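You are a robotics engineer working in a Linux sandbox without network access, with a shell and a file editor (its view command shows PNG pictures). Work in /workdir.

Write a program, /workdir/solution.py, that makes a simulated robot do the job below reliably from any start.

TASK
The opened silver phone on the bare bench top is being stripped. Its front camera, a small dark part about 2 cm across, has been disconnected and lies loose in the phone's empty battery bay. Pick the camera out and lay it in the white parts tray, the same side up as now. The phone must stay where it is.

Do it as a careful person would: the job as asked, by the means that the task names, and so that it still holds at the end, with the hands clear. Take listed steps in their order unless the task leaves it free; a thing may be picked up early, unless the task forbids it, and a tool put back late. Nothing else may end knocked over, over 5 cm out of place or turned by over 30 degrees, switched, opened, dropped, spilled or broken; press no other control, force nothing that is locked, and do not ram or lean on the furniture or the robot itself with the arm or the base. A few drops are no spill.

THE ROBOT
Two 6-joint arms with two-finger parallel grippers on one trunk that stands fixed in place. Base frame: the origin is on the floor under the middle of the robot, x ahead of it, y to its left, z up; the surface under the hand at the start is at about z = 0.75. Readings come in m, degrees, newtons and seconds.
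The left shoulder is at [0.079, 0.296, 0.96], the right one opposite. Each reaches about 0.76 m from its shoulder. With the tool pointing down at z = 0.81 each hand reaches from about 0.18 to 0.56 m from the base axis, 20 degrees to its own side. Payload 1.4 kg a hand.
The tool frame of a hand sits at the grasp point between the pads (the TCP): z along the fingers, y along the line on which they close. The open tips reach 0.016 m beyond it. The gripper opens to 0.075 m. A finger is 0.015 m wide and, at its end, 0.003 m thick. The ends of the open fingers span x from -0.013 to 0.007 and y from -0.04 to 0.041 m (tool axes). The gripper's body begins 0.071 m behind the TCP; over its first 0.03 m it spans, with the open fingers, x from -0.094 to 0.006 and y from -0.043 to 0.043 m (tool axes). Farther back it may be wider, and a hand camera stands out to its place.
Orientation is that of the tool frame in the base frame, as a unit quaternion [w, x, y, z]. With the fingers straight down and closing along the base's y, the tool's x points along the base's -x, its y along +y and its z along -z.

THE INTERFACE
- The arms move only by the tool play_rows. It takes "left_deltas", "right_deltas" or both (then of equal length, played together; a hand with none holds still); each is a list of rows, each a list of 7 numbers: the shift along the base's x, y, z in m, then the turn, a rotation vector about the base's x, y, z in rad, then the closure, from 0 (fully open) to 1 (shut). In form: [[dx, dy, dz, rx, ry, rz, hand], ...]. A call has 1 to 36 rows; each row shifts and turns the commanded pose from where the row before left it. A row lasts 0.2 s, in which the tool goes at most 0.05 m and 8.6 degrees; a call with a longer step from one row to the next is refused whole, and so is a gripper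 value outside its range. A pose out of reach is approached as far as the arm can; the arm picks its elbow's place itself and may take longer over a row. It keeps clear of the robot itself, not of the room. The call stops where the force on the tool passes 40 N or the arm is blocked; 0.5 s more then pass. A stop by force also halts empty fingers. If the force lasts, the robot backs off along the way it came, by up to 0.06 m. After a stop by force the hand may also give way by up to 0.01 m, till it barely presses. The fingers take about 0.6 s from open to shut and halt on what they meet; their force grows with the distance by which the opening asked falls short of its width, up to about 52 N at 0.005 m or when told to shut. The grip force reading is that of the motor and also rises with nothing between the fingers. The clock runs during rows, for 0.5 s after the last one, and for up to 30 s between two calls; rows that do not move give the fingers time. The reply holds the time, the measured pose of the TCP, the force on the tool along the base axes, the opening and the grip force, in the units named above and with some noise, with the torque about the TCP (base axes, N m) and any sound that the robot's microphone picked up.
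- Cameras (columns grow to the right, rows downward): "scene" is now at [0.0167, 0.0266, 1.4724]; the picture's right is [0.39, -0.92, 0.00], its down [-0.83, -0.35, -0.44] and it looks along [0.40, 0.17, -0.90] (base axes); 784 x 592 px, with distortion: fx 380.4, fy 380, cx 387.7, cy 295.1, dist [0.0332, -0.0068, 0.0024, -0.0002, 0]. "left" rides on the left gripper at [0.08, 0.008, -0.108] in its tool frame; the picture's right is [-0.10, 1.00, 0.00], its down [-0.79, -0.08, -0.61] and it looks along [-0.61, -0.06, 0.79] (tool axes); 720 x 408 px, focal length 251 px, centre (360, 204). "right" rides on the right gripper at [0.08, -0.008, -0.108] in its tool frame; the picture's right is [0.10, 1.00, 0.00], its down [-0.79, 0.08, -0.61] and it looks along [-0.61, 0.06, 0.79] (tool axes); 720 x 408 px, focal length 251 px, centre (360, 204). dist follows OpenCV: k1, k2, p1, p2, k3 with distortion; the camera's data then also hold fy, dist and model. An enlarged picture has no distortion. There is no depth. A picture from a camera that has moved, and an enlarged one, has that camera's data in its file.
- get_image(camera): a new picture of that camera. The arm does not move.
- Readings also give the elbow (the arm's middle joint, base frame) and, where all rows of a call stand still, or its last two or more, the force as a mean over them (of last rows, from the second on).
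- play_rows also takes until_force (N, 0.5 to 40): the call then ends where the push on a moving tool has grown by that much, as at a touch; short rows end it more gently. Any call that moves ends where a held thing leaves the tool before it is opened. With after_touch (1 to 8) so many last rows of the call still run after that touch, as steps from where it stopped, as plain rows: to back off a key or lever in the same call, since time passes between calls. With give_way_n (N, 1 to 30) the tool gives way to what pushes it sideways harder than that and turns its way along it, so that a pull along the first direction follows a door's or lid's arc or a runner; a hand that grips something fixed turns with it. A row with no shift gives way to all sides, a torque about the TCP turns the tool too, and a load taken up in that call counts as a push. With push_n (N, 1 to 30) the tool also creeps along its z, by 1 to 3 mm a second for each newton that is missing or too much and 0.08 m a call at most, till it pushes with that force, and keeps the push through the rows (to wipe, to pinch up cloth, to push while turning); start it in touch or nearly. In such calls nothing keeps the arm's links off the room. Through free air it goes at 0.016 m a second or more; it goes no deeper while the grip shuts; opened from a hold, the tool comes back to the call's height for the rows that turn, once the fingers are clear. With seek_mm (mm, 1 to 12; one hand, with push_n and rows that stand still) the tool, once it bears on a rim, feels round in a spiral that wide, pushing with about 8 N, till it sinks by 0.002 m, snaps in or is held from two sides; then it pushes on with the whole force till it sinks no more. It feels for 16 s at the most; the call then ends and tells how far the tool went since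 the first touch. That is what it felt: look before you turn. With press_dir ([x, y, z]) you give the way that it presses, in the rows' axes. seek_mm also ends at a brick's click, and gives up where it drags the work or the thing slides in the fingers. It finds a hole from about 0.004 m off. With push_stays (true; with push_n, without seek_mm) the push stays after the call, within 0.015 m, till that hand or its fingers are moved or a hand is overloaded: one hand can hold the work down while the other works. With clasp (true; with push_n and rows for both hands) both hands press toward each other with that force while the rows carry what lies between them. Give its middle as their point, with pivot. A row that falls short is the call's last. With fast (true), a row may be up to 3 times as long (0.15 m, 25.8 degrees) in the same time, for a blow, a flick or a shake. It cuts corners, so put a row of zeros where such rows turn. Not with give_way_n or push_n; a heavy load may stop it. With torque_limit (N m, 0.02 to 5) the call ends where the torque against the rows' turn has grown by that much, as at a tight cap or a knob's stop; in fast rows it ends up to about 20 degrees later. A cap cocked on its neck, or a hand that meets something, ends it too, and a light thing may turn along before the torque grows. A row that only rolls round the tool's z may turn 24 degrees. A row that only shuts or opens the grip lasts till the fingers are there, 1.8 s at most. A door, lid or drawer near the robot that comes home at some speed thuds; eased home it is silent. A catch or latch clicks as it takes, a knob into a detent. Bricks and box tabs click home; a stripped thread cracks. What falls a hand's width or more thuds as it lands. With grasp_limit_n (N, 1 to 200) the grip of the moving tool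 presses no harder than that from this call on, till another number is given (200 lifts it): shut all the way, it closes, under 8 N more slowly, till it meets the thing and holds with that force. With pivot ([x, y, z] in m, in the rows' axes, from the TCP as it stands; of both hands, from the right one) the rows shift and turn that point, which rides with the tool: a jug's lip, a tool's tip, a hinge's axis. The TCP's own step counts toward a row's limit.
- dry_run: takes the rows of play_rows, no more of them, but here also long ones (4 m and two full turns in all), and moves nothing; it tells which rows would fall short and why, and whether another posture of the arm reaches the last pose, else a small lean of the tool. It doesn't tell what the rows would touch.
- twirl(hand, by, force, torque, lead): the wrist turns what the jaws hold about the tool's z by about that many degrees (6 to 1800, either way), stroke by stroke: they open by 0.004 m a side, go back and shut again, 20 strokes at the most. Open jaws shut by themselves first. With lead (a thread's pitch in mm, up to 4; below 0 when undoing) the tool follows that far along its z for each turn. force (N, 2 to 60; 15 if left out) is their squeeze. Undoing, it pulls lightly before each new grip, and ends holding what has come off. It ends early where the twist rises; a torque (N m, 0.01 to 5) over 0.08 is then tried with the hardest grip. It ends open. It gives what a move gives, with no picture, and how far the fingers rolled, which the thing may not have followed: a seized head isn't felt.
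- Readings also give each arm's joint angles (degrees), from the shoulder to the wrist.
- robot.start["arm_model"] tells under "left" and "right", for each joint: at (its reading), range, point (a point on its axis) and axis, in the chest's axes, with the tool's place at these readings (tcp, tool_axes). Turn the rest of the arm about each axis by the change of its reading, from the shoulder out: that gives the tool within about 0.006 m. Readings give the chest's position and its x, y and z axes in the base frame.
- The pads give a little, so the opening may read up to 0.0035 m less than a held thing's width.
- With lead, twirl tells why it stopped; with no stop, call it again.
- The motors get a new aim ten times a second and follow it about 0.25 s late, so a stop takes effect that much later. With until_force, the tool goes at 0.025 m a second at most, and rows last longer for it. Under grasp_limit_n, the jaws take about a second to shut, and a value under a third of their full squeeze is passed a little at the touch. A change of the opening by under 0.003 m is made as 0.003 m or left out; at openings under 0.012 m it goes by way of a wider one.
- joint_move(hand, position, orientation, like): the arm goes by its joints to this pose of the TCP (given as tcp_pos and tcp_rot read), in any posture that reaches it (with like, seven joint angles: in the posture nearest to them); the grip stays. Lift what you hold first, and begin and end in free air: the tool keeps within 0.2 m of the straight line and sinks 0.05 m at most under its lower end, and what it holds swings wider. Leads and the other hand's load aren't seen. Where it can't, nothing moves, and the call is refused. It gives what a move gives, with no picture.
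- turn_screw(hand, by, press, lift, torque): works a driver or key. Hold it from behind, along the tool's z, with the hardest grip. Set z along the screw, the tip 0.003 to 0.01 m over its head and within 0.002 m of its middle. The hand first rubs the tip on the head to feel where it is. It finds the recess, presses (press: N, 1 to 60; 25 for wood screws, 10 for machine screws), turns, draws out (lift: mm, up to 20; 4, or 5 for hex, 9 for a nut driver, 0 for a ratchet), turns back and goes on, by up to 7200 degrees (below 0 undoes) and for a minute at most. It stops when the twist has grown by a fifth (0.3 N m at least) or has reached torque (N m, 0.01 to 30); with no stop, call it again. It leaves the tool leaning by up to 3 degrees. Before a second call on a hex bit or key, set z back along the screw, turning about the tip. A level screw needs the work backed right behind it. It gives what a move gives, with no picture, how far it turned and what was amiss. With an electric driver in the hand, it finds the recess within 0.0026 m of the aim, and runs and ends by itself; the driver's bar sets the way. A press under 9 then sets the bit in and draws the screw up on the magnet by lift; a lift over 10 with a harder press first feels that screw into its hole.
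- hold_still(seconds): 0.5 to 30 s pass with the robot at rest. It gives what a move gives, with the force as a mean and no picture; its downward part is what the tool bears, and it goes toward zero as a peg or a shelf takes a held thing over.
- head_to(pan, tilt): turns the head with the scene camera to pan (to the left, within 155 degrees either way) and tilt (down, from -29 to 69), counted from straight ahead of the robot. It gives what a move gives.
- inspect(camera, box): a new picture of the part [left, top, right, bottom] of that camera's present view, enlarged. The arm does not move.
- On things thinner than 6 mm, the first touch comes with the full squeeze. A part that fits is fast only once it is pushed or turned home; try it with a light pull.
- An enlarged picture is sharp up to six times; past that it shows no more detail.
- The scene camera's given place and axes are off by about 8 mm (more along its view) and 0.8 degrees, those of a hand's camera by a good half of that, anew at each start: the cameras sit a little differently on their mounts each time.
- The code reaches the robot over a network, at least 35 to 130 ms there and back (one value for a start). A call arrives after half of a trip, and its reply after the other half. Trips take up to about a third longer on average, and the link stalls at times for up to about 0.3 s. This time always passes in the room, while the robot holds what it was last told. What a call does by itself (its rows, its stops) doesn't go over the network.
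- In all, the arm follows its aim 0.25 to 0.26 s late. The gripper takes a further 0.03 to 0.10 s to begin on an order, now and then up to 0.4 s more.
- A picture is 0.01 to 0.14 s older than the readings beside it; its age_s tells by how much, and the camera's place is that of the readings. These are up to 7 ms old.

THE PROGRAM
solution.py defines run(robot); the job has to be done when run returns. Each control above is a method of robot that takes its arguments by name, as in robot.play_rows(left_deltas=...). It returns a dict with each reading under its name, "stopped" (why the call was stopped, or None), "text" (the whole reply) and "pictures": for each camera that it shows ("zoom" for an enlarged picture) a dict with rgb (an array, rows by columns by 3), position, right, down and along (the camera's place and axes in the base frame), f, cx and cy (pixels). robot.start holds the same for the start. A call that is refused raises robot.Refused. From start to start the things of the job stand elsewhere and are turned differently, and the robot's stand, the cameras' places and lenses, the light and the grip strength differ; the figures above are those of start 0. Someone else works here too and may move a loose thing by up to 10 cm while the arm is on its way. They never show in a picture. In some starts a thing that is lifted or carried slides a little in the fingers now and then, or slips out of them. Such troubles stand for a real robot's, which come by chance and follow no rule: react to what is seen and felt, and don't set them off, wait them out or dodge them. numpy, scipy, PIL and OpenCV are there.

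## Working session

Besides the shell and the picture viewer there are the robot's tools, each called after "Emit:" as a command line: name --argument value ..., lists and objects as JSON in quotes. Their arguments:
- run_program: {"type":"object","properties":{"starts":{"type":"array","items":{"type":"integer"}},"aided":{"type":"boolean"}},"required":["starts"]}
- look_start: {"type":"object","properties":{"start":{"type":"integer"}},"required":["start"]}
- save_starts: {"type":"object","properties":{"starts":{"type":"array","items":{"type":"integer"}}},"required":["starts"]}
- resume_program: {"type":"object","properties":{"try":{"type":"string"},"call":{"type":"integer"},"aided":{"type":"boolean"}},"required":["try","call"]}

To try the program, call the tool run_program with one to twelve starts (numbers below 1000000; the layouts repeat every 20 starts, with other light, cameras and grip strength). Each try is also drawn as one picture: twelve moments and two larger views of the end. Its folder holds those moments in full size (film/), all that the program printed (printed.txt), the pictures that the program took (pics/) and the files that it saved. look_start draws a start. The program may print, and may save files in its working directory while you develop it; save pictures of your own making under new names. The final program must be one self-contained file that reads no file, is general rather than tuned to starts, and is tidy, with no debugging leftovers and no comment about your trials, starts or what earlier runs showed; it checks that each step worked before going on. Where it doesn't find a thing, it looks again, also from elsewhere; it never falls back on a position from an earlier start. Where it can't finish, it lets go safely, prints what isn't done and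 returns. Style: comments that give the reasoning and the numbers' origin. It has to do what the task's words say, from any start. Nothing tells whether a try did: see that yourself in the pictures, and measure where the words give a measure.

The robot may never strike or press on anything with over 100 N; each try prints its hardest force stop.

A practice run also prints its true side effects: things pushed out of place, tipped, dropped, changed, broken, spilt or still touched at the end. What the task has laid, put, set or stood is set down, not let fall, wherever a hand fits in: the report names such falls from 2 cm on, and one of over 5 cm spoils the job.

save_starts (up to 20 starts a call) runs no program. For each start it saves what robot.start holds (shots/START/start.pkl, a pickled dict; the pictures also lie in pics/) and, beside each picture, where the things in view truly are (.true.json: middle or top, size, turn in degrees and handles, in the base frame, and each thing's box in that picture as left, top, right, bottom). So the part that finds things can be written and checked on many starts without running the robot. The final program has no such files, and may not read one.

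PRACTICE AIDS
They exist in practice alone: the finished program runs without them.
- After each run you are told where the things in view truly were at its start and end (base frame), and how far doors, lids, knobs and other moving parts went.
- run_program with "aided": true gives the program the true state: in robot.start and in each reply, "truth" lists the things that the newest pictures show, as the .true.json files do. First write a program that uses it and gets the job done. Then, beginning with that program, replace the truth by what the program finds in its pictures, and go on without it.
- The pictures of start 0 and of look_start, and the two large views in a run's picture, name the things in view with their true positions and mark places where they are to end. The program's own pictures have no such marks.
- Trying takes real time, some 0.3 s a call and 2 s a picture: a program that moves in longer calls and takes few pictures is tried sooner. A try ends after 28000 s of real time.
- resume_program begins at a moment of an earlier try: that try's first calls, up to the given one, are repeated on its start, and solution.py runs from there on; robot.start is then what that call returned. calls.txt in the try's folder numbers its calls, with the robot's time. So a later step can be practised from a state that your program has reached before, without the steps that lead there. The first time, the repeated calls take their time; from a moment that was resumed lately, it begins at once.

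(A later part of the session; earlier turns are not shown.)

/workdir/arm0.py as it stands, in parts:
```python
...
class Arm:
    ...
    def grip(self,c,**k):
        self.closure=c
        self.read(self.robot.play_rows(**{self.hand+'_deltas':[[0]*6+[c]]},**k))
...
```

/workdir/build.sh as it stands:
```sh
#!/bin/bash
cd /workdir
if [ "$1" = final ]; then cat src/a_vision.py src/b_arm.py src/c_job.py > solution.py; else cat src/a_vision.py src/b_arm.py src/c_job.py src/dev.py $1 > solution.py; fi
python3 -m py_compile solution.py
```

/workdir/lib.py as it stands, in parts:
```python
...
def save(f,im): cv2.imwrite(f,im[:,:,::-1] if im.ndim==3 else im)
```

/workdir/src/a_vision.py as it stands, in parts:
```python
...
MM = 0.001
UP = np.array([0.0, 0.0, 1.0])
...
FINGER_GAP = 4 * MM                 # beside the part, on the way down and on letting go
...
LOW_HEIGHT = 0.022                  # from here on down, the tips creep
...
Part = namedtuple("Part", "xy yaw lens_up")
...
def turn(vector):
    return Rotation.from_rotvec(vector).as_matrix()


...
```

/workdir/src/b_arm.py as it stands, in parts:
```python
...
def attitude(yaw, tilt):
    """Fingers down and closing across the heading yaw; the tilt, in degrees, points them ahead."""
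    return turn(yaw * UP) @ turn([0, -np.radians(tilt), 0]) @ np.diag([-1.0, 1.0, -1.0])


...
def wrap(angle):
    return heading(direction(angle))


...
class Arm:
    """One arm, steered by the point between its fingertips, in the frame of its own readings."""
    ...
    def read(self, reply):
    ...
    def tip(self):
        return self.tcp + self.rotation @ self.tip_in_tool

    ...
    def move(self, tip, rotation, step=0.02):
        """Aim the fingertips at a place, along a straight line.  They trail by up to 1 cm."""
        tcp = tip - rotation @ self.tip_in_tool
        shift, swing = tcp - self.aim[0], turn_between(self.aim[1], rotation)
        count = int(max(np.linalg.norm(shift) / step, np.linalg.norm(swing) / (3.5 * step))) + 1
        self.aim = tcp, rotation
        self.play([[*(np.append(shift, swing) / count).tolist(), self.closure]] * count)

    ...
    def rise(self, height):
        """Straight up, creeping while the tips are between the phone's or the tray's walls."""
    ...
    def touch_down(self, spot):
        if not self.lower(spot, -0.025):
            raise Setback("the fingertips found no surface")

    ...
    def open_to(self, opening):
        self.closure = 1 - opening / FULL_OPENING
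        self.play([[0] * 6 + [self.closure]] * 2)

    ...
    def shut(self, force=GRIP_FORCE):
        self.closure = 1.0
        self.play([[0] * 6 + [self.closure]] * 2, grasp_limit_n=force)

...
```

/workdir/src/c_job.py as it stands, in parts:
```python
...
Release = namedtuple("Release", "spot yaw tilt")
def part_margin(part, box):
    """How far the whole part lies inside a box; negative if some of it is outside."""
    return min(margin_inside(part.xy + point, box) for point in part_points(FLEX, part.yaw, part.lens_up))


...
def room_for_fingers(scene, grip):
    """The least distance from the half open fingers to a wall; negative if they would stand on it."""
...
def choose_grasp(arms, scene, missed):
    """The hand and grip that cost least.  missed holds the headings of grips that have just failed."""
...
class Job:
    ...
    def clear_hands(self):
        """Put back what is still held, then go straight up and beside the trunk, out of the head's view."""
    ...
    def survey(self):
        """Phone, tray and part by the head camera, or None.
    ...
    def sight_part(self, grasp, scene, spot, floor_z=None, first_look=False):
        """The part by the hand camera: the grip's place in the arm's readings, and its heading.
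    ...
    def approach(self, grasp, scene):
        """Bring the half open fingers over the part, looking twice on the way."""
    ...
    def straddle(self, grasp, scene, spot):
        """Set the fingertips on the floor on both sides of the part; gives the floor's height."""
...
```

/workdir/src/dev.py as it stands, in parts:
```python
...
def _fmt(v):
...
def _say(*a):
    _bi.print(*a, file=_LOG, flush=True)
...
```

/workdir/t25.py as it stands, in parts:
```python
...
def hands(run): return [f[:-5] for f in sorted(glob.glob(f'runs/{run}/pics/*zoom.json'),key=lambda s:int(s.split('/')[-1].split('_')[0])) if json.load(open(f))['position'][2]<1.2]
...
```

```bash
cd /workdir && awk '/=== DROP 0/{exit} {print}' runs/048_start27/dev.txt | sed -n '17,200p' | sed -E 's/ +phone .*//' | cut -c1-120 | awk '/!! pick/{print; exit} {print}' | tail -32; ls runs/048_start27/pics | grep zoom.png | head -8 | tr '\n' ' '
```

```text
== approach (Grasp(left 0 6 g0), [463.7, 157.5, 762.9])
   move l tip [464.6, 155.6, 785.2] lead [-0.1, -2.5, 2.6] open 17.0 Fz 0.6 Fxy 6.5 t 18.6
   move l tip [464.3, 155.9, 784.0] lead [-0.2, -3.1, 3.4] open 17.0 Fz 1.7 Fxy 2.5 t 19.4
   move l tip [465.5, 157.0, 783.5] lead [1.1, -2.8, 4.9] open 17.0 Fz 1.5 Fxy 2.2 t 20.2
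   move l tip [465.5, 157.3, 782.3] lead [1.7, -2.8, 5.7] open 17.0 Fz 1.7 Fxy 0.8 t 21.0
   move l tip [464.1, 158.3, 779.7] lead [1.0, -1.8, 5.1] open 17.0 Fz 0.3 Fxy 1.5 t 21.7
   move l tip [464.2, 158.0, 778.7] lead [1.1, -1.7, 6.1] open 17.0 Fz 1.7 Fxy 1.2 t 22.5
   move l tip [464.0, 157.9, 776.4] lead [0.9, -1.5, 5.8] open 17.0 Fz 2.3 Fxy 0.2 t 23.3
   move l tip [464.1, 157.2, 773.6] lead [0.9, -2.0, 5.0] open 17.0 Fz 1.2 Fxy 8.3 t 24.1
   move l tip [463.4, 158.1, 770.7] lead [0.2, -1.3, 4.1] open 17.0 Fz 0.5 Fxy 4.3 t 24.9
  #23 inspect left camera [476.0, 149.0, 753.0] -90 t0
   locate_camera (R[1.0, -2.8, -0.1], [399.2, 147.2, 865.9])
   fit_part 0 Found([463.3, 157.6] 0 0.83)
sight_part tip-spot [0.1, 0.5, 7.8] yaw 0 offset [-9.4, 13.9, 11.9]
   move l tip [463.3, 157.9, 768.0] lead [-0.1, -1.2, 3.4] open 17.0 Fz 0.4 Fxy 6.6 t 26.1
   move l tip [463.4, 158.2, 766.2] lead [-0.2, -0.8, 3.6] open 17.0 Fz 0.8 Fxy 4.1 t 26.9
   move l tip [464.1, 158.2, 765.1] lead [0.2, -0.5, 4.5] open 17.0 Fz 1.1 Fxy 0.8 t 27.7
   move l tip [465.4, 157.4, 764.3] lead [1.7, -1.0, 5.7] open 17.0 Fz 1.5 Fxy 1.1 t 28.4
   move l tip [465.7, 156.8, 762.7] lead [2.8, -1.7, 6.1] open 17.0 Fz 0.9 Fxy 5.6 t 29.4
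   move l tip [464.8, 157.7, 760.4] lead [2.8, -1.2, 5.8] open 17.0 Fz 2.6 Fxy 3.4 t 30.2
   move l tip [464.8, 157.6, 760.2] lead [3.3, -1.2, 7.6] open 17.0 Fz 2.0 Fxy 2.0 t 30.9
   move l tip [464.8, 157.8, 760.1] lead [3.8, -1.1, 9.5] open 17.0 Fz 3.4 Fxy 6.4 t 31.7
   move l tip [464.6, 157.3, 759.8] lead [4.1, -1.5, 11.2] open 17.0 Fz 4.6 Fxy 5.0 t 32.5
   move l tip [464.6, 157.2, 759.9] lead [4.1, -1.6, 9.3] open 17.0 Fz 4.0 Fxy 1.8 t 33.3
touch_down tip [464.6, 157.2, 759.9] open 17.0 grip 0.0
  #34 inspect left camera [475.0, 150.0, 753.0] -92 t0
   fit_part 0 Found([463.0, 157.0] -2 0.78)
sight_part tip-spot [1.6, 0.2, 0.0] yaw -2 offset [-9.4, 13.9, 11.9]
== straddle 0.7599
shut tip [465.0, 155.7, 760.0] open 0.0 grip 6.2
open_to tip [465.1, 156.2, 760.0] open 17.0 grip 0.1
!! pick Setback('the fingers did not close on the part')
006_zoom.png 010_zoom.png 013_zoom.png 015_zoom.png 027_zoom.png 039_zoom.png 058_zoom.png 059_zoom.png 
```

```bash
cd /workdir && python3 - <<'E'
from PIL import Image
fs=['runs/048_start27/pics/039_zoom.png','runs/047_start21/pics/039_zoom.png']
import glob,json
from t25 import hands
for r in ('048_start21','048_start22','048_start35','037_start100'):
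    fs.append(hands(r)[4]+'.png')
W=Image.new('RGB',(1500,1000))
for k,f in enumerate(fs):
    im=Image.open(f).convert('RGB').crop((260,140,460,340)).resize((500,500),Image.LANCZOS); W.paste(im,((k%3)*500,(k//3)*500))
W.save('pics/m.png'); print(fs)
E
grep -m1 -B3 "^shut" runs/048_start21/dev.txt runs/048_start22/dev.txt runs/048_start35/dev.txt runs/037_start100/dev.txt | grep "sight_part\|shut" | cut -c1-120; sed -n 33,38p runs/048_start27/calls.txt
```

```text
['runs/048_start27/pics/039_zoom.png', 'runs/047_start21/pics/039_zoom.png', 'runs/048_start21/pics/040_zoom.png', 'runs/048_start22/pics/040_zoom.png', 'runs/048_start35/pics/040_zoom.png', 'runs/037_start100/pics/040_zoom.png']
runs/048_start21/dev.txt-sight_part tip-spot [2.9, 1.1, 0.0] yaw 0 offset [-5.7, -12.0, 2.0]
runs/048_start21/dev.txt:shut tip [426.7, 97.2, 755.3] open 9.9 grip 10.6
runs/048_start22/dev.txt-sight_part tip-spot [0.9, -0.6, 0.0] yaw 0 offset [6.7, -10.8, 1.3]
runs/048_start22/dev.txt:shut tip [482.7, 105.0, 754.3] open 9.5 grip 13.7
runs/048_start35/dev.txt-sight_part tip-spot [1.7, -0.2, 0.0] yaw 0 offset [9.5, -5.3, 8.0]
runs/048_start35/dev.txt:shut tip [478.9, 149.8, 758.8] open 9.6 grip 12.7
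runs/037_start100/dev.txt-sight_part tip-spot [2.5, -0.1, 0.0] yaw 0 offset [-3.7, -0.0, 4.1]
runs/037_start100/dev.txt:shut tip [468.8, 157.4, 754.4] open 9.2 grip 29.9
33 33.3 s play_rows
34 33.3 s inspect
35 35.1 s play_rows
36 36.3 s play_rows
37 37.3 s play_rows
38 38.0 s play_rows
```

View /workdir/pics/m.png

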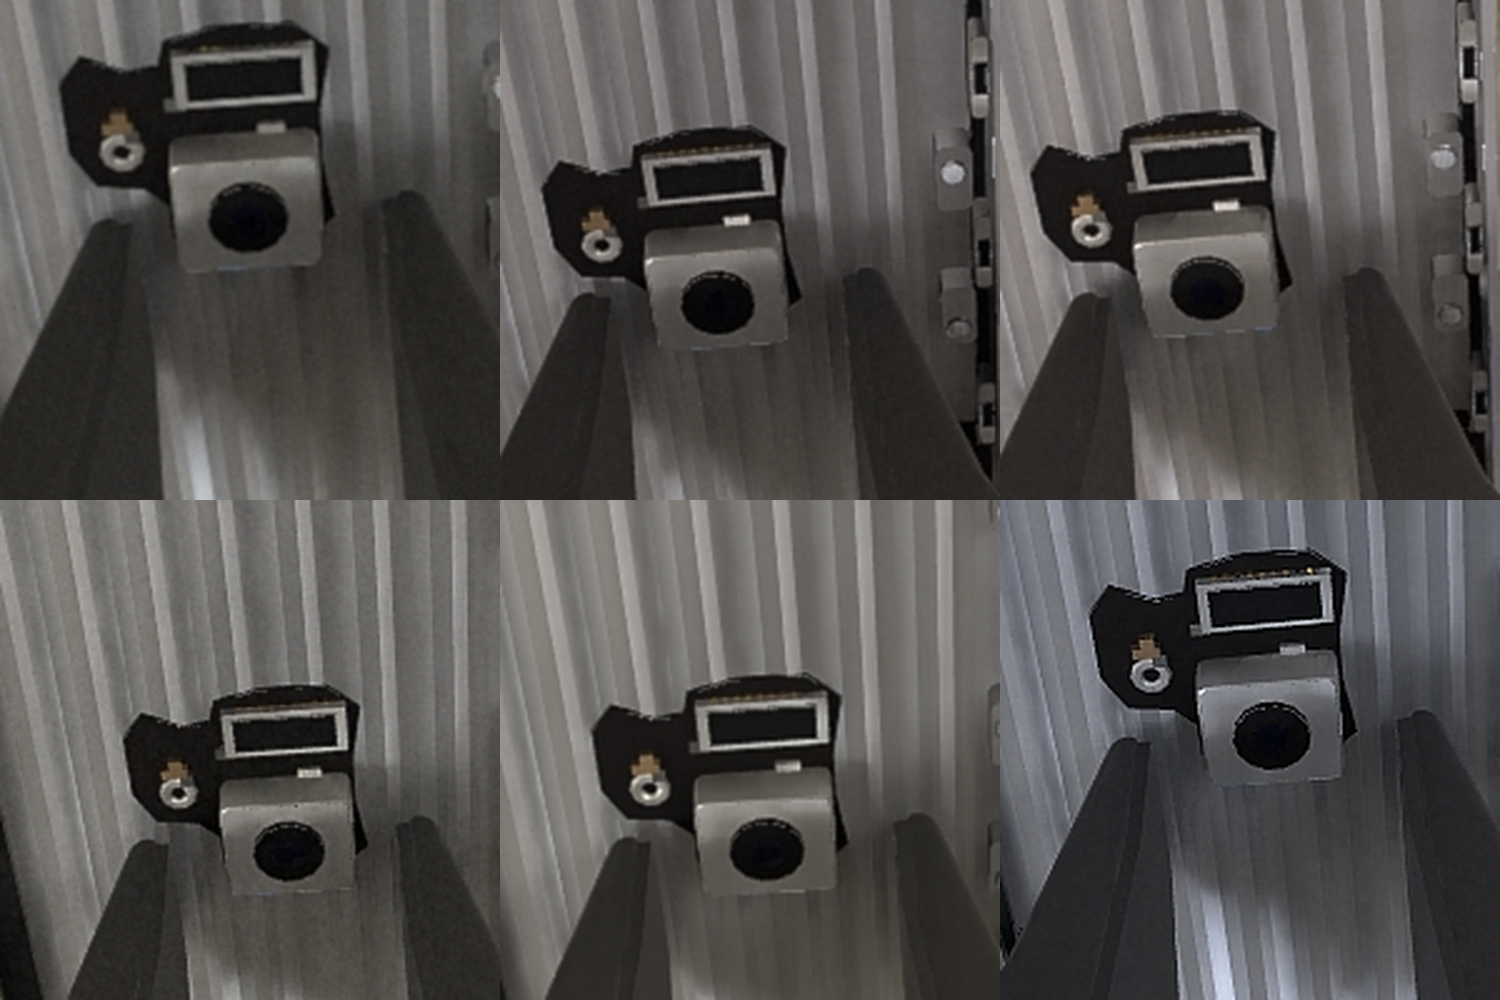

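```bash
cd /workdir && cat > t28.py <<'E'
import glob,re,sys,numpy as np
rows=[]
for f in sorted(glob.glob('runs/0*/dev.txt')):
    if int(f[5:8])<int(sys.argv[1]): continue
    g=None;last=None;truth=None;mv=None;free=[];look=0;kind=None
    for l in open(f):
        m=re.search(r'find_part Part\(.* (-?\d+) (\d)\)',l)
        if m: look=int(m[2])
        m=re.search(r'choose_grasp Grasp\((\w+) (-?\d+) (\d+)(?: g(-?\d+))?',l)
        if m: g=m.groups(); last=None; free=[]
        m=re.search(r'camera \[.*?\] -?\d+ t(\d+)',l)
        if m: truth=int(m[1])
        m=re.search(r'sight_part tip-spot (\[.*?\])',l)
        if m: last=eval(m[1])
        m=re.search(r'move \w tip (\[.*?\]) lead (\[.*?\]) open \S+ Fz (\S+)',l)
        if m:
            new=(eval(m[1]),eval(m[2]),float(m[3]))
            if mv and 0.8<mv[0][2]-new[0][2]<4: free.append((new[1][2],new[2]))
            mv=new
        m=re.search(r'^shut tip (\[.*?\]) open (\S+)',l)
        if m and g and last:
            if look<2 and g[3] in (None,'0') and (truth or 0)<3 and free:
                fr=np.mean(free[-5:],0)
                rows.append((f[5:-8],float(m[2]),last[0],last[1],last[2],round(mv[1][2]-fr[0],1),round(mv[2]-fr[1],1),int(g[2])))
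            g=None
print(len(rows)); A=np.array([r[1:] for r in rows])
print('cols open along across height extra_lead extra_push tilt')
print(np.percentile(A,[5,25,50,75,95],axis=0).round(1))
for r in rows:
    if not 8.8<r[1]<10.1: print(r)
E
python3 t28.py 13
```

```text
107
cols open along across height extra_lead extra_push tilt
[[ 0.  -0.8 -1.3  0.  -4.  -0.6  6. ]
 [ 9.4  0.8 -0.5  0.   2.6  1.   6. ]
 [ 9.5  1.7  0.1  0.   4.2  2.3  6. ]
 [ 9.6  2.5  0.8  0.   6.2  3.2  9. ]
 [ 9.9  4.4  1.6  0.8 10.9  4.9 18. ]]
('017_start37', 0.0, 6.7, -0.4, 0.0, np.float64(-0.4), np.float64(1.5), 9)
('017_start60', 0.0, 7.6, 0.7, 0.0, np.float64(9.6), np.float64(3.4), 6)
('017_start63', 0.0, 6.6, 0.1, 0.0, np.float64(2.9), np.float64(0.8), 15)
('018_start46', 0.0, 1.0, 1.6, 0.0, np.float64(-5.1), np.float64(-0.9), 12)
('018_start46', 0.0, 2.3, -1.3, 0.8, np.float64(7.2), np.float64(1.1), 6)
('018_start46', 0.0, 0.4, -0.2, 0.8, np.float64(5.6), np.float64(3.6), 6)
('020_start41', 10.6, 0.7, -0.1, 0.0, np.float64(6.6), np.float64(3.2), 6)
('033_start44', 10.5, -0.8, 1.6, 0.0, np.float64(3.9), np.float64(4.3), 6)
('037_start101', 10.7, 1.7, 1.4, 0.0, np.float64(3.7), np.float64(2.9), 6)
('041_start23', 0.0, 4.1, -1.2, 0.4, np.float64(-0.4), np.float64(-0.6), 18)
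('041_start33', 10.3, 0.2, 2.6, 0.0, np.float64(3.2), np.float64(1.3), 18)
('046_start25', 10.1, 0.2, 1.0, 0.0, np.float64(8.8), np.float64(5.0), 6)
('047_start21', 0.0, 1.9, 0.5, 0.0, np.float64(4.0), np.float64(3.1), 6)
('048_start27', 0.0, 1.6, 0.2, 0.0, np.float64(4.2), np.float64(2.6), 6)
```

```bash
cd /workdir && cat > src/exp10.py <<'E'

def _exp(robot):
    arm=Arm(robot,"left"); arm.closure=1-0.017/0.075
    def T():
        r=robot.inspect(camera="left",box=[300,120,420,188]); t=[t for t in r["truth"] if t["name"]=="front camera"]
        return "%s %s t%s"%(_fmt(np.array(t[0]["centre"])),t[0]["yaw"],t[0].get("tilt")) if t else None
    print(T())
    for w in (14,11):
        arm.open_to(w*MM); print(w,_fmt(arm.tip),"%.1f"%(arm.opening*1e3),arm._r["left_grip_force"],arm.push,T())
    arm.shut(); print(_fmt(arm.tip),"%.1f"%(arm.opening*1e3),arm._r["left_grip_force"],T())
_run=_exp
E
./build.sh src/exp10.py
```

```text
(no output)
```

Emit:
resume_program --try "048_start27" --call 34 --aided true

```text
start 27: the program ran to its end; ended at 37 s after 7 calls; force stops 0; side effects: phone is still touched; front camera is still touched; picture: runs/049_start27/film.png
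truly, at the start (base frame, m): front camera middle [0.476, 0.149, 0.753], turned -90.0 degrees; white parts tray top [0.45, -0.088, 0.753], turned 84.0 degrees; opened phone middle [0.48, 0.14, 0.753], turned -90.0 degrees; parts tray middle [0.45, -0.088, 0.757], turned 84.0 degrees; speaker module middle [0.43, 0.12, 0.753], turned -90.0 degrees; logic board middle [0.489, 0.132, 0.753], turned -90.0 degrees; fan dial middle [0.566, 0.581, 0.951], turned to 0.0 degrees (shut 0.0, open 120.0); fan rotor middle [0.597, 0.51, 1.156], turned to -0.2 degrees (shut 0.0, open 360.0); tilting fan head middle [0.597, 0.539, 1.157], turned to -0.0 degrees (shut 0.0, open 30.0); table fan middle [0.601, 0.574, 0.935], turned -90.0 degrees
truly, at the end (base frame, m): front camera middle [0.474, 0.148, 0.753], turned -87.0 degrees; white parts tray top [0.45, -0.088, 0.753], turned 84.0 degrees; opened phone middle [0.48, 0.141, 0.753], turned -90.0 degrees; logic board middle [0.49, 0.133, 0.753], turned -90.0 degrees; speaker module middle [0.43, 0.122, 0.753], turned -90.0 degrees; parts tray middle [0.45, -0.088, 0.757], turned 84.0 degrees; speaker module middle [0.699, 0.306, 0.8], turned -85.0 degrees; opened phone middle [0.747, 0.33, 0.8], turned -85.0 degrees; logic board middle [0.757, 0.323, 0.799], turned -85.0 degrees; mobile phone middle [0.76, 0.324, 0.786], turned -88.0 degrees; opened phone middle [0.759, 0.328, 0.793], turned -81.0 degrees; repair mat middle [0.8, 0.05, 0.786], turned -88.0 degrees; lap desk middle [0.817, 0.078, 0.766], turned -90.0 degrees; curved tweezers middle [0.769, -0.089, 0.787], turned -5.0 degrees; tweezer arm middle [0.759, -0.086, 0.792], turned to 3.2 degrees (shut 0.0, open 3.0); ribbed parts tray middle [0.776, 0.388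, 0.752], turned -90.0 degrees
truly, parts that move: fan dial turns from 0 (shut) to 120 (open) degrees: 0 at the start, 0 to 0 on the way, 0 at the end; fan rotor turns from 0 (shut) to 360 (open) degrees: -0.2 at the start, -0.2 to -0.2 on the way, -0.2 at the end; tilting fan head turns from 0 (shut) to 30 (open) degrees: -0 at the start, -0 to -0 on the way, -0 at the end; tweezer arm turns from 0 (shut) to 3 (open) degrees: 3.2 at the start, 3.2 to 3.2 on the way, 3.2 at the end
[475.0, 150.0, 753.0] -92.0 t0
14 [478.7, 153.7, 750.8] 14.0 0.0 3.1 [475.0, 150.0, 753.0] -92.0 t0
11 [478.8, 153.6, 750.8] 11.0 0.1 2.5 [474.0, 148.0, 753.0] -88.0 t0
[478.6, 153.3, 750.8] 9.5 19.2 [474.0, 148.0, 753.0] -87.0 t0
```

```bash
cd /workdir && sed -i 's/for w in (14,11):/for w in ():/' src/exp10.py && ./build.sh src/exp10.py
```

```text
(no output)
```

Emit:
resume_program --try "048_start27" --call 34 --aided true

```text
start 27: the program ran to its end; ended at 35 s after 3 calls; force stops 0; side effects: phone is still touched; front camera is still touched; picture: runs/050_start27/film.png
truly, at the start (base frame, m): front camera middle [0.476, 0.149, 0.753], turned -90.0 degrees; white parts tray top [0.45, -0.088, 0.753], turned 84.0 degrees; opened phone middle [0.48, 0.14, 0.753], turned -90.0 degrees; parts tray middle [0.45, -0.088, 0.757], turned 84.0 degrees; speaker module middle [0.43, 0.12, 0.753], turned -90.0 degrees; logic board middle [0.489, 0.132, 0.753], turned -90.0 degrees; fan dial middle [0.566, 0.581, 0.951], turned to 0.0 degrees (shut 0.0, open 120.0); fan rotor middle [0.597, 0.51, 1.156], turned to -0.2 degrees (shut 0.0, open 360.0); tilting fan head middle [0.597, 0.539, 1.157], turned to -0.0 degrees (shut 0.0, open 30.0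); table fan middle [0.601, 0.574, 0.935], turned -90.0 degrees
truly, at the end (base frame, m): front camera middle [0.474, 0.148, 0.753], turned -86.0 degrees; white parts tray top [0.45, -0.088, 0.753], turned 84.0 degrees; opened phone middle [0.48, 0.142, 0.753], turned -90.0 degrees; logic board middle [0.489, 0.133, 0.753], turned -90.0 degrees; phone screw middle [0.448, 0.129, 0.753], turned -90.0 degrees; phone screw middle [0.441, 0.113, 0.753], turned -90.0 degrees; speaker module middle [0.43, 0.122, 0.753], turned -90.0 degrees; phone screw middle [0.417, 0.131, 0.753], turned -90.0 degrees; parts tray middle [0.45, -0.088, 0.757], turned 84.0 degrees; opened phone middle [0.747, 0.33, 0.8], turned -85.0 degrees; logic board middle [0.757, 0.323, 0.799], turned -85.0 degrees; mobile phone middle [0.76, 0.324, 0.786], turned -88.0 degrees; opened phone middle [0.759, 0.328, 0.793], turned -81.0 degrees; repair mat middle [0.8, 0.05, 0.786], turned -88.0 degrees; lap desk middle [0.817, 0.078, 0.766], turned -90.0 degrees; curved tweezers middle [0.769, -0.089, 0.787], turned -5.0 degrees
truly, parts that move: fan dial turns from 0 (shut) to 120 (open) degrees: 0 at the start, 0 to 0 on the way, 0 at the end; fan rotor turns from 0 (shut) to 360 (open) degrees: -0.2 at the start, -0.2 to -0.2 on the way, -0.2 at the end; tilting fan head turns from 0 (shut) to 30 (open) degrees: -0 at the start, -0 to -0 on the way, -0 at the end
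[475.0, 150.0, 753.0] -92.0 t0
[478.8, 153.7, 750.6] 9.5 12.0 [474.0, 148.0, 753.0] -86.0 t0
```

```bash
cd /workdir && cat > src/exp11.py <<'E'

def _exp(robot):
    global GRIP_AIM, GRIP_RANGE
    job=Job(robot); rng=np.random.default_rng(int(abs(robot.start["left_tcp_pos"][0]*1e4+robot.start["right_tcp_pos"][1]*1e6)))
    GRIP_RANGE=(-3*MM,5*MM)
    scene=None; out=[]
    for n in range(N_GRIPS):
        how=HOWS[n%len(HOWS)]
        try:
            if scene is None:
                job.clear_hands(); scene=job.survey()
                if scene is None or not scene.part.lens_up or part_margin(scene.part,scene.bay)<0: break
                grasp=choose_grasp(job.arms,scene,[]); arm=grasp.arm
                if grasp.grip.turn: break
                grasp,spot=job.approach(grasp,scene)
            GRIP_AIM=rng.uniform(*AIMS)*MM
            z=job.straddle(grasp,scene,spot); spot=np.append(arm.tip[:2],z)
            s0,y0=job.sight_part(grasp,scene,spot,z); F=turn(grasp.yaw*UP); rel=(arm.tip-s0)@F; t0=arm.tip
            if how=="ease":
                arm.move(arm.aimed_tip+4*MM*UP,arm.aim[1])
            if how=="ease8":
                arm.move(arm.aimed_tip+4*MM*UP,arm.aim[1]); arm.move(arm.aimed_tip+3*MM*UP,arm.aim[1])
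            if how=="step": arm.open_to(11*MM)
            if how=="slow": arm.shut(5)
            t1=arm.tip; push=arm.push
            arm.shut(); o=arm.opening
            try: s1,y1=job.sight_part(grasp,scene,s0,z); rel1=(arm.tip-s1)@F
            except Setback: s1=None
            _say("GRIP",how,"open %.1f"%(o*1e3),"rel",_fmt(rel),"tipmove",_fmt((t1-t0)@F),"push %.1f"%push,"after",_fmt(rel1) if s1 is not None else None,"dyaw %.0f"%np.degrees(wrap(y1-y0)) if s1 is not None else "")
            out.append("%.0f"%(o*1e3))
            arm.open_to(grasp.grip.width+2*FINGER_GAP)
            if s1 is None or o<7*MM: scene=None; continue
            arm.rise(0.02); 
            spot,y=job.sight_part(grasp,scene,s1,z)
            part=Part((spot-arm.offset)[:2],y,True); scene=scene._replace(part=part)
            if room_for_fingers(scene,grasp.grip)<1*MM: scene=None; continue
            grasp=grasp._replace(yaw=y)
            arm.move(spot+LOW_HEIGHT*UP+np.append(rng.uniform(-3,3,2)*MM,0),arm.skew.T@attitude(y+rng.normal()*0.04,grasp.tilt))
        except Setback as e:
            _say("SETBACK",e); out.append("S"); scene=None
    print(" ".join(out))
N_GRIPS=20; HOWS=["plain","ease","step","slow","ease8"]; AIMS=(-1.5,2.5)
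_run=_exp
E
./build.sh src/exp11.py
```

```text
(no output)
```

Emit:
run_program --starts '[21,27,23,33]' --aided true

```text
start 21: the program ran to its end; ended at 112 s after 131 calls; force stops 0; side effects: none; picture: runs/051_start21/film.png
truly, at the start (base frame, m): front camera middle [0.426, 0.099, 0.753], turned -90.0 degrees; white parts tray top [0.337, -0.108, 0.753], turned -27.0 degrees; opened phone middle [0.43, 0.09, 0.753], turned -90.0 degrees; parts tray middle [0.337, -0.108, 0.757], turned -27.0 degrees; speaker module middle [0.38, 0.07, 0.753], turned -90.0 degrees; logic board middle [0.439, 0.082, 0.753], turned -90.0 degrees; rear camera middle [0.491, 0.07, 0.753], turned -90.0 degrees; fan rotor middle [0.547, 0.46, 1.156], turned to -0.2 degrees (shut 0.0, open 360.0); tweezer arm middle [0.709, -0.136, 0.792], turned to 3.2 degrees (shut 0.0, open 3.0)
truly, at the end (base frame, m): front camera middle [0.424, 0.106, 0.753], turned -84.0 degrees; white parts tray top [0.337, -0.108, 0.753], turned -27.0 degrees; opened phone middle [0.429, 0.092, 0.753], turned -90.0 degrees; parts tray middle [0.337, -0.108, 0.757], turned -27.0 degrees; phone screw middle [0.367, 0.081, 0.753], turned -90.0 degrees; speaker module middle [0.379, 0.072, 0.753], turned -90.0 degrees; phone screw middle [0.398, 0.079, 0.753], turned -90.0 degrees; phone screw middle [0.391, 0.063, 0.753], turned -90.0 degrees; logic board middle [0.439, 0.083, 0.753], turned -90.0 degrees; phone screw middle [0.46, 0.064, 0.753], turned -90.0 degrees; phone screw middle [0.48, 0.08, 0.753], turned -90.0 degrees; table fan middle [0.551, 0.524, 0.935], turned -90.0 degrees; rear camera middle [0.49, 0.072, 0.753], turned -90.0 degrees; fan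 rotor middle [0.547, 0.46, 1.156], turned to -0.2 degrees (shut 0.0, open 360.0); tilting fan head middle [0.547, 0.489, 1.157], turned to -0.0 degrees (shut 0.0, open 30.0); speaker module middle [0.649, 0.256, 0.8], turned -85.0 degrees
truly, parts that move: fan rotor turns from 0 (shut) to 360 (open) degrees: -0.2 at the start, -0.2 to -0.2 on the way, -0.2 at the end; tweezer arm turns from 0 (shut) to 3 (open) degrees: 3.2 at the start, 3.2 to 3.2 on the way, 3.2 at the end; tilting fan head turns from 0 (shut) to 30 (open) degrees: -0 at the start, -0 to -0 on the way, -0 at the end
10 10 10

start 27: the program ran to its end; ended at 268 s after 342 calls; force stops 0; side effects: none; picture: runs/051_start27/film.png
truly, at the start (base frame, m): front camera middle [0.476, 0.149, 0.753], turned -90.0 degrees; white parts tray top [0.45, -0.088, 0.753], turned 84.0 degrees; opened phone middle [0.48, 0.14, 0.753], turned -90.0 degrees; parts tray middle [0.45, -0.088, 0.757], turned 84.0 degrees; speaker module middle [0.43, 0.12, 0.753], turned -90.0 degrees; logic board middle [0.489, 0.132, 0.753], turned -90.0 degrees; fan dial middle [0.566, 0.581, 0.951], turned to 0.0 degrees (shut 0.0, open 120.0); fan rotor middle [0.597, 0.51, 1.156], turned to -0.2 degrees (shut 0.0, open 360.0); tilting fan head middle [0.597, 0.539, 1.157], turned to -0.0 degrees (shut 0.0, open 30.0); table fan middle [0.601, 0.574, 0.935], turned -90.0 degrees
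truly, at the end (base frame, m): front camera middle [0.471, 0.158, 0.753], turned -99.0 degrees; white parts tray top [0.45, -0.088, 0.753], turned 84.0 degrees; opened phone middle [0.481, 0.139, 0.753], turned -91.0 degrees; phone screw middle [0.418, 0.13, 0.753], turned -91.0 degrees; speaker module middle [0.43, 0.121, 0.753], turned -91.0 degrees; phone screw middle [0.449, 0.127, 0.753], turned -91.0 degrees; phone screw middle [0.442, 0.112, 0.753], turned -91.0 degrees; logic board middle [0.49, 0.131, 0.753], turned -91.0 degrees; parts tray middle [0.45, -0.088, 0.757], turned 84.0 degrees; phone screw middle [0.511, 0.111, 0.753], turned -91.0 degrees; phone screw middle [0.531, 0.127, 0.753], turned -91.0 degrees; rear camera middle [0.541, 0.118, 0.753], turned -91.0 degrees; table fan middle [0.601, 0.574, 0.935], turned -90.0 degrees; fan rotor middle [0.597, 0.51, 1.156], turned to -0.2 degrees (shut 0.0, open 360.0); speaker module middle [0.699, 0.306, 0.8], turned -85.0 degrees; tilting fan head middle [0.597, 0.539, 1.157], turned to -0.0 degrees (shut 0.0, open 30.0)
truly, parts that move: fan dial turns from 0 (shut) to 120 (open) degrees: 0 at the start, 0 to 0 on the way, 0 at the end; fan rotor turns from 0 (shut) to 360 (open) degrees: -0.2 at the start, -0.2 to -0.2 on the way, -0.2 at the end; tilting fan head turns from 0 (shut) to 30 (open) degrees: -0 at the start, -0 to -0 on the way, -0 at the end; tweezer arm turns from 0 (shut) to 3 (open) degrees: 3.2 at the start, 3.2 to 3.2 on the way, 3.2 at the end
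10 10 10 10 10 10 10 10 10

start 23: the program ran to its end; ended at 563 s after 745 calls; force stops 0; side effects: none; picture: runs/051_start23/film.png
truly, at the start (base frame, m): front camera middle [0.526, 0.099, 0.753], turned -90.0 degrees; white parts tray top [0.459, -0.085, 0.753], turned 34.0 degrees; opened phone middle [0.53, 0.09, 0.753], turned -90.0 degrees; parts tray middle [0.459, -0.085, 0.757], turned 34.0 degrees; speaker module middle [0.48, 0.07, 0.753], turned -90.0 degrees; logic board middle [0.54, 0.082, 0.753], turned -90.0 degrees
truly, at the end (base frame, m): front camera middle [0.522, 0.107, 0.753], turned -120.0 degrees; white parts tray top [0.459, -0.085, 0.753], turned 34.0 degrees; opened phone middle [0.538, 0.093, 0.753], turned -92.0 degrees; phone screw middle [0.506, 0.081, 0.753], turned -92.0 degrees; logic board middle [0.547, 0.084, 0.753], turned -92.0 degrees; phone screw middle [0.499, 0.066, 0.753], turned -92.0 degrees; speaker module middle [0.487, 0.075, 0.753], turned -92.0 degrees; phone screw middle [0.475, 0.084, 0.753], turned -92.0 degrees; phone screw middle [0.588, 0.08, 0.753], turned -92.0 degrees; rear camera middle [0.598, 0.071, 0.753], turned -92.0 degrees; parts tray middle [0.459, -0.085, 0.757], turned 34.0 degrees; opened phone middle [0.797, 0.28, 0.8], turned -85.0 degrees; logic board middle [0.807, 0.272, 0.799], turned -85.0 degrees; mobile phone middle [0.81, 0.274, 0.786], turned -88.0 degrees; opened phone middle [0.809, 0.277, 0.793], turned -82.0 degrees; repair mat middle [0.85, 0.0, 0.786], turned -88.0 degrees
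truly, parts that move: fan dial turns from 0 (shut) to 120 (open) degrees: 0 at the start, 0 to 0 on the way, 0 at the end; tweezer arm turns from 0 (shut) to 3 (open) degrees: 3.2 at the start, 3.2 to 3.2 on the way, 3.2 at the end
9 10 10 10 10 10 10 10 10 10 10 10 10 9 9 10 10 10 10 10

start 33: the program ran to its end; ended at 275 s after 331 calls; force stops 0; side effects: none; picture: runs/051_start33/film.png
truly, at the start (base frame, m): front camera middle [0.426, 0.099, 0.753], turned -90.0 degrees; white parts tray top [0.444, -0.036, 0.753], turned -110.0 degrees; opened phone middle [0.43, 0.09, 0.753], turned -90.0 degrees; parts tray middle [0.444, -0.036, 0.757], turned -110.0 degrees; speaker module middle [0.38, 0.07, 0.753], turned -90.0 degrees; logic board middle [0.439, 0.082, 0.753], turned -90.0 degrees; speaker module middle [0.649, 0.256, 0.8], turned -85.0 degrees; fan rotor middle [0.547, 0.46, 1.156], turned to -0.2 degrees (shut 0.0, open 360.0); opened phone middle [0.697, 0.28, 0.8], turned -85.0 degrees; logic board middle [0.707, 0.273, 0.799], turned -85.0 degrees; opened phone middle [0.709, 0.278, 0.793], turned -81.0 degrees; tilting fan head middle [0.547, 0.489, 1.157], turned to -0.0 degrees (shut 0.0, open 30.0); mobile phone middle [0.71, 0.274, 0.786], turned -88.0 degrees; table fan middle [0.551, 0.524, 0.935], turned -90.0 degrees
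truly, at the end (base frame, m): front camera middle [0.429, 0.106, 0.753], turned -83.0 degrees; white parts tray top [0.444, -0.036, 0.753], turned -110.0 degrees; opened phone middle [0.434, 0.092, 0.753], turned -90.0 degrees; phone screw middle [0.371, 0.081, 0.753], turned -90.0 degrees; speaker module middle [0.383, 0.072, 0.753], turned -90.0 degrees; phone screw middle [0.402, 0.078, 0.753], turned -90.0 degrees; phone screw middle [0.395, 0.063, 0.753], turned -90.0 degrees; logic board middle [0.443, 0.083, 0.753], turned -90.0 degrees; phone screw middle [0.464, 0.064, 0.753], turned -90.0 degrees; phone screw middle [0.484, 0.08, 0.753], turned -90.0 degrees; rear camera middle [0.494, 0.072, 0.753], turned -90.0 degrees; table fan middle [0.551, 0.524, 0.935], turned -90.0 degrees; parts tray middle [0.444, -0.036, 0.757], turned -110.0 degrees; fan rotor middle [0.547, 0.46, 1.156], turned to -0.2 degrees (shut 0.0, open 360.0); tilting fan head middle [0.547, 0.489, 1.157], turned to -0.0 degrees (shut 0.0, open 30.0); speaker module middle [0.649, 0.256, 0.8], turned -85.0 degrees
truly, parts that move: fan rotor turns from 0 (shut) to 360 (open) degrees: -0.2 at the start, -0.2 to -0.2 on the way, -0.2 at the end; tilting fan head turns from 0 (shut) to 30 (open) degrees: -0 at the start, -0 to -0 on the way, -0 at the end; tweezer arm turns from 0 (shut) to 3 (open) degrees: 3.2 at the start, 3.2 to 3.2 on the way, 3.2 at the end
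9 10 10 9 10 10 10
```

```bash
cd /workdir && grep -h "^GRIP" runs/051*/dev.txt | sort -k2,2 -s | sed 's/GRIP //; s/tipmove/mv/; s/push.*after/after/' | tr -d ',' | cut -c1-100
```

```text
ease open 10.3 rel [-0.2 0.7 0.0] mv [0.4 0.9 0.2] after [-0.6 0.3 0.6] dyaw 2
ease open 9.6 rel [-1.5 -0.4 0.0] mv [0.1 -0.1 0.1] after [-2.0 -0.1 0.4] dyaw -2
ease open 9.6 rel [1.6 -0.3 0.0] mv [0.0 0.0 0.1] after [2.2 -0.1 -1.0] dyaw -2
ease open 9.6 rel [-1.2 -0.0 0.0] mv [0.2 -0.0 0.1] after [-1.7 0.5 0.3] dyaw -8
ease open 9.6 rel [0.5 -0.8 0.0] mv [0.2 0.3 0.3] after [0.7 0.2 -0.0] dyaw 0
ease open 9.5 rel [1.0 -0.7 0.0] mv [0.0 -0.4 0.3] after [1.1 -0.4 0.8] dyaw 0
ease open 9.5 rel [2.6 0.8 0.0] mv [0.1 0.0 0.2] after [3.8 -0.5 0.2] dyaw -4
ease open 9.6 rel [2.3 0.1 0.6] mv [-0.2 0.3 -0.1] after [0.8 0.1 1.5] dyaw 2
ease open 9.6 rel [4.9 0.5 0.0] mv [0.1 0.1 0.1] after [4.7 0.4 0.6] dyaw 4
ease8 open 9.6 rel [1.2 -0.6 0.0] mv [0.0 -0.2 0.3] after [1.3 0.5 0.4] dyaw 2
ease8 open 9.9 rel [0.4 -0.1 0.0] mv [0.5 -0.1 1.2] after [2.7 1.5 2.0] dyaw 16
ease8 open 9.4 rel [2.1 1.7 0.0] mv [0.4 -0.4 0.2] after [2.8 0.3 0.3] dyaw 4
ease8 open 9.6 rel [-1.3 0.5 0.0] mv [0.0 0.1 0.1] after [-0.6 0.0 0.5] dyaw 0
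ease8 open 9.5 rel [2.0 -0.0 0.0] mv [0.0 0.1 0.3] after [1.9 -0.5 0.3] dyaw -2
ease8 open 9.5 rel [3.2 0.7 0.0] mv [0.5 -0.0 0.5] after [5.8 0.3 0.5] dyaw 0
plain open 9.5 rel [2.7 0.7 0.0] mv [0.0 0.0 0.0] after [3.1 0.3 -0.1] dyaw 4
plain open 9.4 rel [-1.2 -0.5 0.0] mv [0.0 0.0 0.0] after [-0.2 0.3 0.2] dyaw 0
plain open 9.6 rel [1.5 0.1 0.0] mv [0.0 0.0 0.0] after [1.8 0.5 -0.1] dyaw 2
plain open 9.6 rel [0.8 0.7 0.0] mv [0.0 0.0 0.0] after [1.7 0.7 -0.2] dyaw 2
plain open 9.6 rel [2.0 0.1 0.0] mv [0.0 0.0 0.0] after [3.3 0.2 -1.3] dyaw -2
plain open 9.5 rel [0.0 1.0 0.0] mv [0.0 0.0 0.0] after [-0.2 -0.3 0.0] dyaw 0
plain open 9.5 rel [2.6 0.2 0.0] mv [0.0 0.0 0.0] after [3.5 0.2 0.3] dyaw 0
plain open 9.4 rel [1.5 0.5 0.0] mv [0.0 0.0 0.0] after [2.0 0.3 -0.1] dyaw 0
plain open 9.6 rel [4.5 -0.7 0.0] mv [0.0 0.0 0.0] after [5.0 0.3 -0.1] dyaw 2
slow open 9.6 rel [1.1 0.2 0.0] mv [0.4 -0.5 -0.4] after [2.4 0.1 -0.6] dyaw 2
slow open 9.6 rel [-0.6 -0.7 0.0] mv [1.8 -0.4 0.4] after [-0.2 0.2 0.4] dyaw 0
slow open 9.4 rel [1.5 -0.6 0.0] mv [1.0 0.9 0.2] after [0.8 0.5 0.2] dyaw 0
slow open 9.6 rel [0.9 -0.9 0.0] mv [1.1 0.0 -0.9] after [1.8 -0.0 -0.9] dyaw -0
slow open 9.7 rel [-0.0 0.1 0.0] mv [0.9 -0.9 0.3] after [0.7 -0.7 0.2] dyaw 2
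slow open 9.7 rel [-0.6 -0.1 0.0] mv [0.2 1.7 -0.3] after [0.3 -0.2 -0.3] dyaw 2
slow open 9.4 rel [1.4 0.6 0.0] mv [1.3 -0.6 0.1] after [1.8 0.4 0.1] dyaw 0
step open 9.5 rel [5.1 1.6 0.0] mv [-0.5 -0.0 -1.4] after [5.3 0.0 -1.5] dyaw 4
step open 9.6 rel [1.1 0.1 0.0] mv [0.9 0.5 -0.1] after [2.1 0.2 0.1] dyaw 0
step open 9.6 rel [-0.4 0.8 0.0] mv [0.7 -0.7 0.1] after [0.1 0.3 0.7] dyaw 0
step open 9.6 rel [-0.7 0.0 0.0] mv [0.7 -0.7 0.1] after [-0.5 0.3 0.2] dyaw 0
step open 9.6 rel [1.0 -0.0 0.0] mv [1.1 0.0 -0.4] after [1.4 0.0 -0.0] dyaw -2
step open 9.5 rel [1.8 0.6 0.0] mv [-0.1 -0.8 0.2] after [1.7 -0.4 0.2] dyaw 0
step open 9.5 rel [1.6 0.7 0.0] mv [-0.1 1.1 0.0] after [2.2 0.3 0.1] dyaw 6
step open 9.6 rel [3.6 1.0 0.1] mv [-0.0 0.5 -0.2] after [4.8 0.5 0.1] dyaw 8
```

```bash
cd /workdir && python3 - <<'E'
p='src/exp11.py'; s=open(p).read()
s=s.replace('''            if how=="step"''','''            if how=="hard": arm.move(arm.aimed_tip-8*MM*UP,arm.aim[1],step=0.004)
            if how=="step"''')
s=s.replace('''            z=job.straddle(grasp,scene,spot); spot=np.append(arm.tip[:2],z)
''','''            z=job.straddle(grasp,scene,spot); spot=np.append(arm.tip[:2],z)
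            if n==0: home=Release(spot,grasp.yaw,grasp.tilt)
''')
s=s.replace('''            arm.open_to(grasp.grip.width+2*FINGER_GAP)
''','''            if s1 is not None and o>7*MM and (np.linalg.norm((arm.tip-home.spot)[:2]*(0.3,1))>3*MM or abs(wrap(y1))>0.3):
                arm.rise(0.02); arm.move(home.spot+0.02*UP,arm.skew.T@attitude(0,grasp.tilt)); arm.touch_down(home.spot)
                s1=np.append(arm.tip[:2],z); scene=scene._replace(part=scene.part._replace(yaw=0))
            arm.open_to(grasp.grip.width+2*FINGER_GAP)
''')
s=s.replace('N_GRIPS=20; HOWS=["plain","ease","step","slow","ease8"]; AIMS=(-1.5,2.5)','N_GRIPS=30; HOWS=["hard"]; AIMS=(-0.5,1.5)')
open(p,'w').write(s)
E
./build.sh src/exp11.py
```

```text
(no output)
```

Emit:
run_program --starts '[21,27]' --aided true

```text
start 21: the program ran to its end; ended at 132 s after 156 calls; force stops 0; side effects: none; picture: runs/052_start21/film.png
truly, at the start (base frame, m): front camera middle [0.426, 0.099, 0.753], turned -90.0 degrees; white parts tray top [0.337, -0.108, 0.753], turned -27.0 degrees; opened phone middle [0.43, 0.09, 0.753], turned -90.0 degrees; parts tray middle [0.337, -0.108, 0.757], turned -27.0 degrees; speaker module middle [0.38, 0.07, 0.753], turned -90.0 degrees; logic board middle [0.439, 0.082, 0.753], turned -90.0 degrees; rear camera middle [0.491, 0.07, 0.753], turned -90.0 degrees; fan rotor middle [0.547, 0.46, 1.156], turned to -0.2 degrees (shut 0.0, open 360.0); tweezer arm middle [0.709, -0.136, 0.792], turned to 3.2 degrees (shut 0.0, open 3.0)
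truly, at the end (base frame, m): front camera middle [0.425, 0.103, 0.753], turned -94.0 degrees; white parts tray top [0.337, -0.108, 0.753], turned -27.0 degrees; opened phone middle [0.432, 0.085, 0.753], turned -90.0 degrees; parts tray middle [0.337, -0.108, 0.757], turned -27.0 degrees; phone screw middle [0.369, 0.075, 0.753], turned -90.0 degrees; speaker module middle [0.381, 0.066, 0.753], turned -90.0 degrees; phone screw middle [0.4, 0.072, 0.753], turned -90.0 degrees; phone screw middle [0.393, 0.057, 0.753], turned -90.0 degrees; logic board middle [0.441, 0.076, 0.753], turned -90.0 degrees; phone screw middle [0.462, 0.057, 0.753], turned -90.0 degrees; phone screw middle [0.482, 0.073, 0.753], turned -90.0 degrees; table fan middle [0.551, 0.524, 0.935], turned -90.0 degrees; rear camera middle [0.493, 0.064, 0.753], turned -90.0 degrees; fan rotor middle [0.547, 0.46, 1.156], turned to -0.2 degrees (shut 0.0, open 360.0); tilting fan head middle [0.547, 0.489, 1.157], turned to -0.0 degrees (shut 0.0, open 30.0); speaker module middle [0.649, 0.256, 0.8], turned -85.0 degrees
truly, parts that move: fan rotor turns from 0 (shut) to 360 (open) degrees: -0.2 at the start, -0.2 to -0.2 on the way, -0.2 at the end; tweezer arm turns from 0 (shut) to 3 (open) degrees: 3.2 at the start, 3.2 to 3.2 on the way, 3.2 at the end; tilting fan head turns from 0 (shut) to 30 (open) degrees: -0 at the start, -0 to -0 on the way, -0 at the end
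10 10 10

start 27: the program ran to its end; ended at 1152 s after 1457 calls; force stops 0; side effects: none; picture: runs/052_start27/film.png
truly, at the start (base frame, m): front camera middle [0.476, 0.149, 0.753], turned -90.0 degrees; white parts tray top [0.45, -0.088, 0.753], turned 84.0 degrees; opened phone middle [0.48, 0.14, 0.753], turned -90.0 degrees; parts tray middle [0.45, -0.088, 0.757], turned 84.0 degrees; speaker module middle [0.43, 0.12, 0.753], turned -90.0 degrees; logic board middle [0.489, 0.132, 0.753], turned -90.0 degrees; fan dial middle [0.566, 0.581, 0.951], turned to 0.0 degrees (shut 0.0, open 120.0); fan rotor middle [0.597, 0.51, 1.156], turned to -0.2 degrees (shut 0.0, open 360.0); tilting fan head middle [0.597, 0.539, 1.157], turned to -0.0 degrees (shut 0.0, open 30.0); table fan middle [0.601, 0.574, 0.935], turned -90.0 degrees
truly, at the end (base frame, m): front camera middle [0.469, 0.153, 0.753], turned -95.0 degrees; white parts tray top [0.45, -0.088, 0.753], turned 84.0 degrees; opened phone middle [0.484, 0.143, 0.753], turned -91.0 degrees; logic board middle [0.494, 0.135, 0.753], turned -91.0 degrees; phone screw middle [0.453, 0.131, 0.753], turned -91.0 degrees; phone screw middle [0.445, 0.116, 0.753], turned -91.0 degrees; phone screw middle [0.514, 0.114, 0.753], turned -91.0 degrees; speaker module middle [0.434, 0.125, 0.753], turned -91.0 degrees; parts tray middle [0.45, -0.088, 0.757], turned 84.0 degrees; speaker module middle [0.699, 0.306, 0.8], turned -85.0 degrees; opened phone middle [0.747, 0.33, 0.8], turned -85.0 degrees; logic board middle [0.757, 0.323, 0.799], turned -85.0 degrees; mobile phone middle [0.76, 0.324, 0.786], turned -88.0 degrees; opened phone middle [0.759, 0.328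, 0.793], turned -81.0 degrees; repair mat middle [0.8, 0.05, 0.786], turned -88.0 degrees; lap desk middle [0.817, 0.078, 0.766], turned -90.0 degrees
truly, parts that move: fan dial turns from 0 (shut) to 120 (open) degrees: 0 at the start, 0 to 0 on the way, 0 at the end; fan rotor turns from 0 (shut) to 360 (open) degrees: -0.2 at the start, -0.2 to -0.2 on the way, -0.2 at the end; tilting fan head turns from 0 (shut) to 30 (open) degrees: -0 at the start, -0 to -0 on the way, -0 at the end; tweezer arm turns from 0 (shut) to 3 (open) degrees: 3.2 at the start, 3.2 to 3.2 on the way, 3.2 at the end
10 10 10 9 10 10 10 10 9 10 10 10 10 10 10 10 0 10 10 9 10 10 10 10 10 10 9 9 10 10
```

```bash
cd /workdir && grep -h "^GRIP" runs/052_start27/dev.txt | sed 's/GRIP hard //; s/tipmove/mv/' | tr -d ',' | sed -n '13,19p'; grep -B1 -A6 "open 0.0 grip" runs/052_start27/dev.txt | sed -E 's/ +phone .*//' | cut -c1-120 | head -20;  grep -B3 "open 0.0 grip" runs/052_start27/dev.txt | grep -o "#[0-9]*"
```

```text
open 9.5 rel [2.0 -0.5 0.0] mv [-0.1 -0.3 -0.5] push 5.7 after [5.3 -0.6 -1.0] dyaw 0
open 9.5 rel [-0.2 0.8 0.0] mv [-0.1 -0.1 -0.7] push 4.8 after [1.1 -0.1 -0.4] dyaw 0
open 9.5 rel [2.4 0.8 0.0] mv [0.2 0.3 -0.4] push 6.0 after [2.9 -0.3 -0.2] dyaw -4
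open 9.5 rel [1.6 0.5 0.0] mv [-0.2 -0.4 -0.7] push 7.9 after [3.5 0.5 -1.6] dyaw 0
open 0.0 rel [3.0 0.3 0.0] mv [-0.1 -0.2 -0.6] push 7.8 after None 
open 10.3 rel [-1.3 1.3 0.0] mv [0.4 -0.3 -0.3] push 6.9 after [-0.6 1.5 -0.2] dyaw 0
open 9.7 rel [-1.0 0.6 0.0] mv [-0.2 -0.0 -0.5] push 5.1 after [-0.9 -0.5 -0.1] dyaw 0
   move l tip [461.8, 160.1, 760.2] lead [5.6, -1.4, 15.1] open 17.5 Fz 7.8 Fxy 2.0 t 659.8
shut tip [462.6, 160.6, 759.1] open 0.0 grip 0.5
  #839 inspect left camera [450.0, 153.0, 753.0] -143 t0
   fit_part 0 Found([445.5, 166.2] 8 0.20)
!! sight_part Setback('the part is not where it was')
GRIP hard open 0.0 rel [3.0, 0.3, 0.0] tipmove [-0.1, -0.2, -0.6] push 7.8 after None 
open_to tip [462.9, 155.8, 759.9] open 17.0 grip 0.0
   move l tip [465.9, 154.4, 761.9] lead [3.0, -1.5, 2.0] open 17.0 Fz 1.2 Fxy 9.1 t 664.0
```

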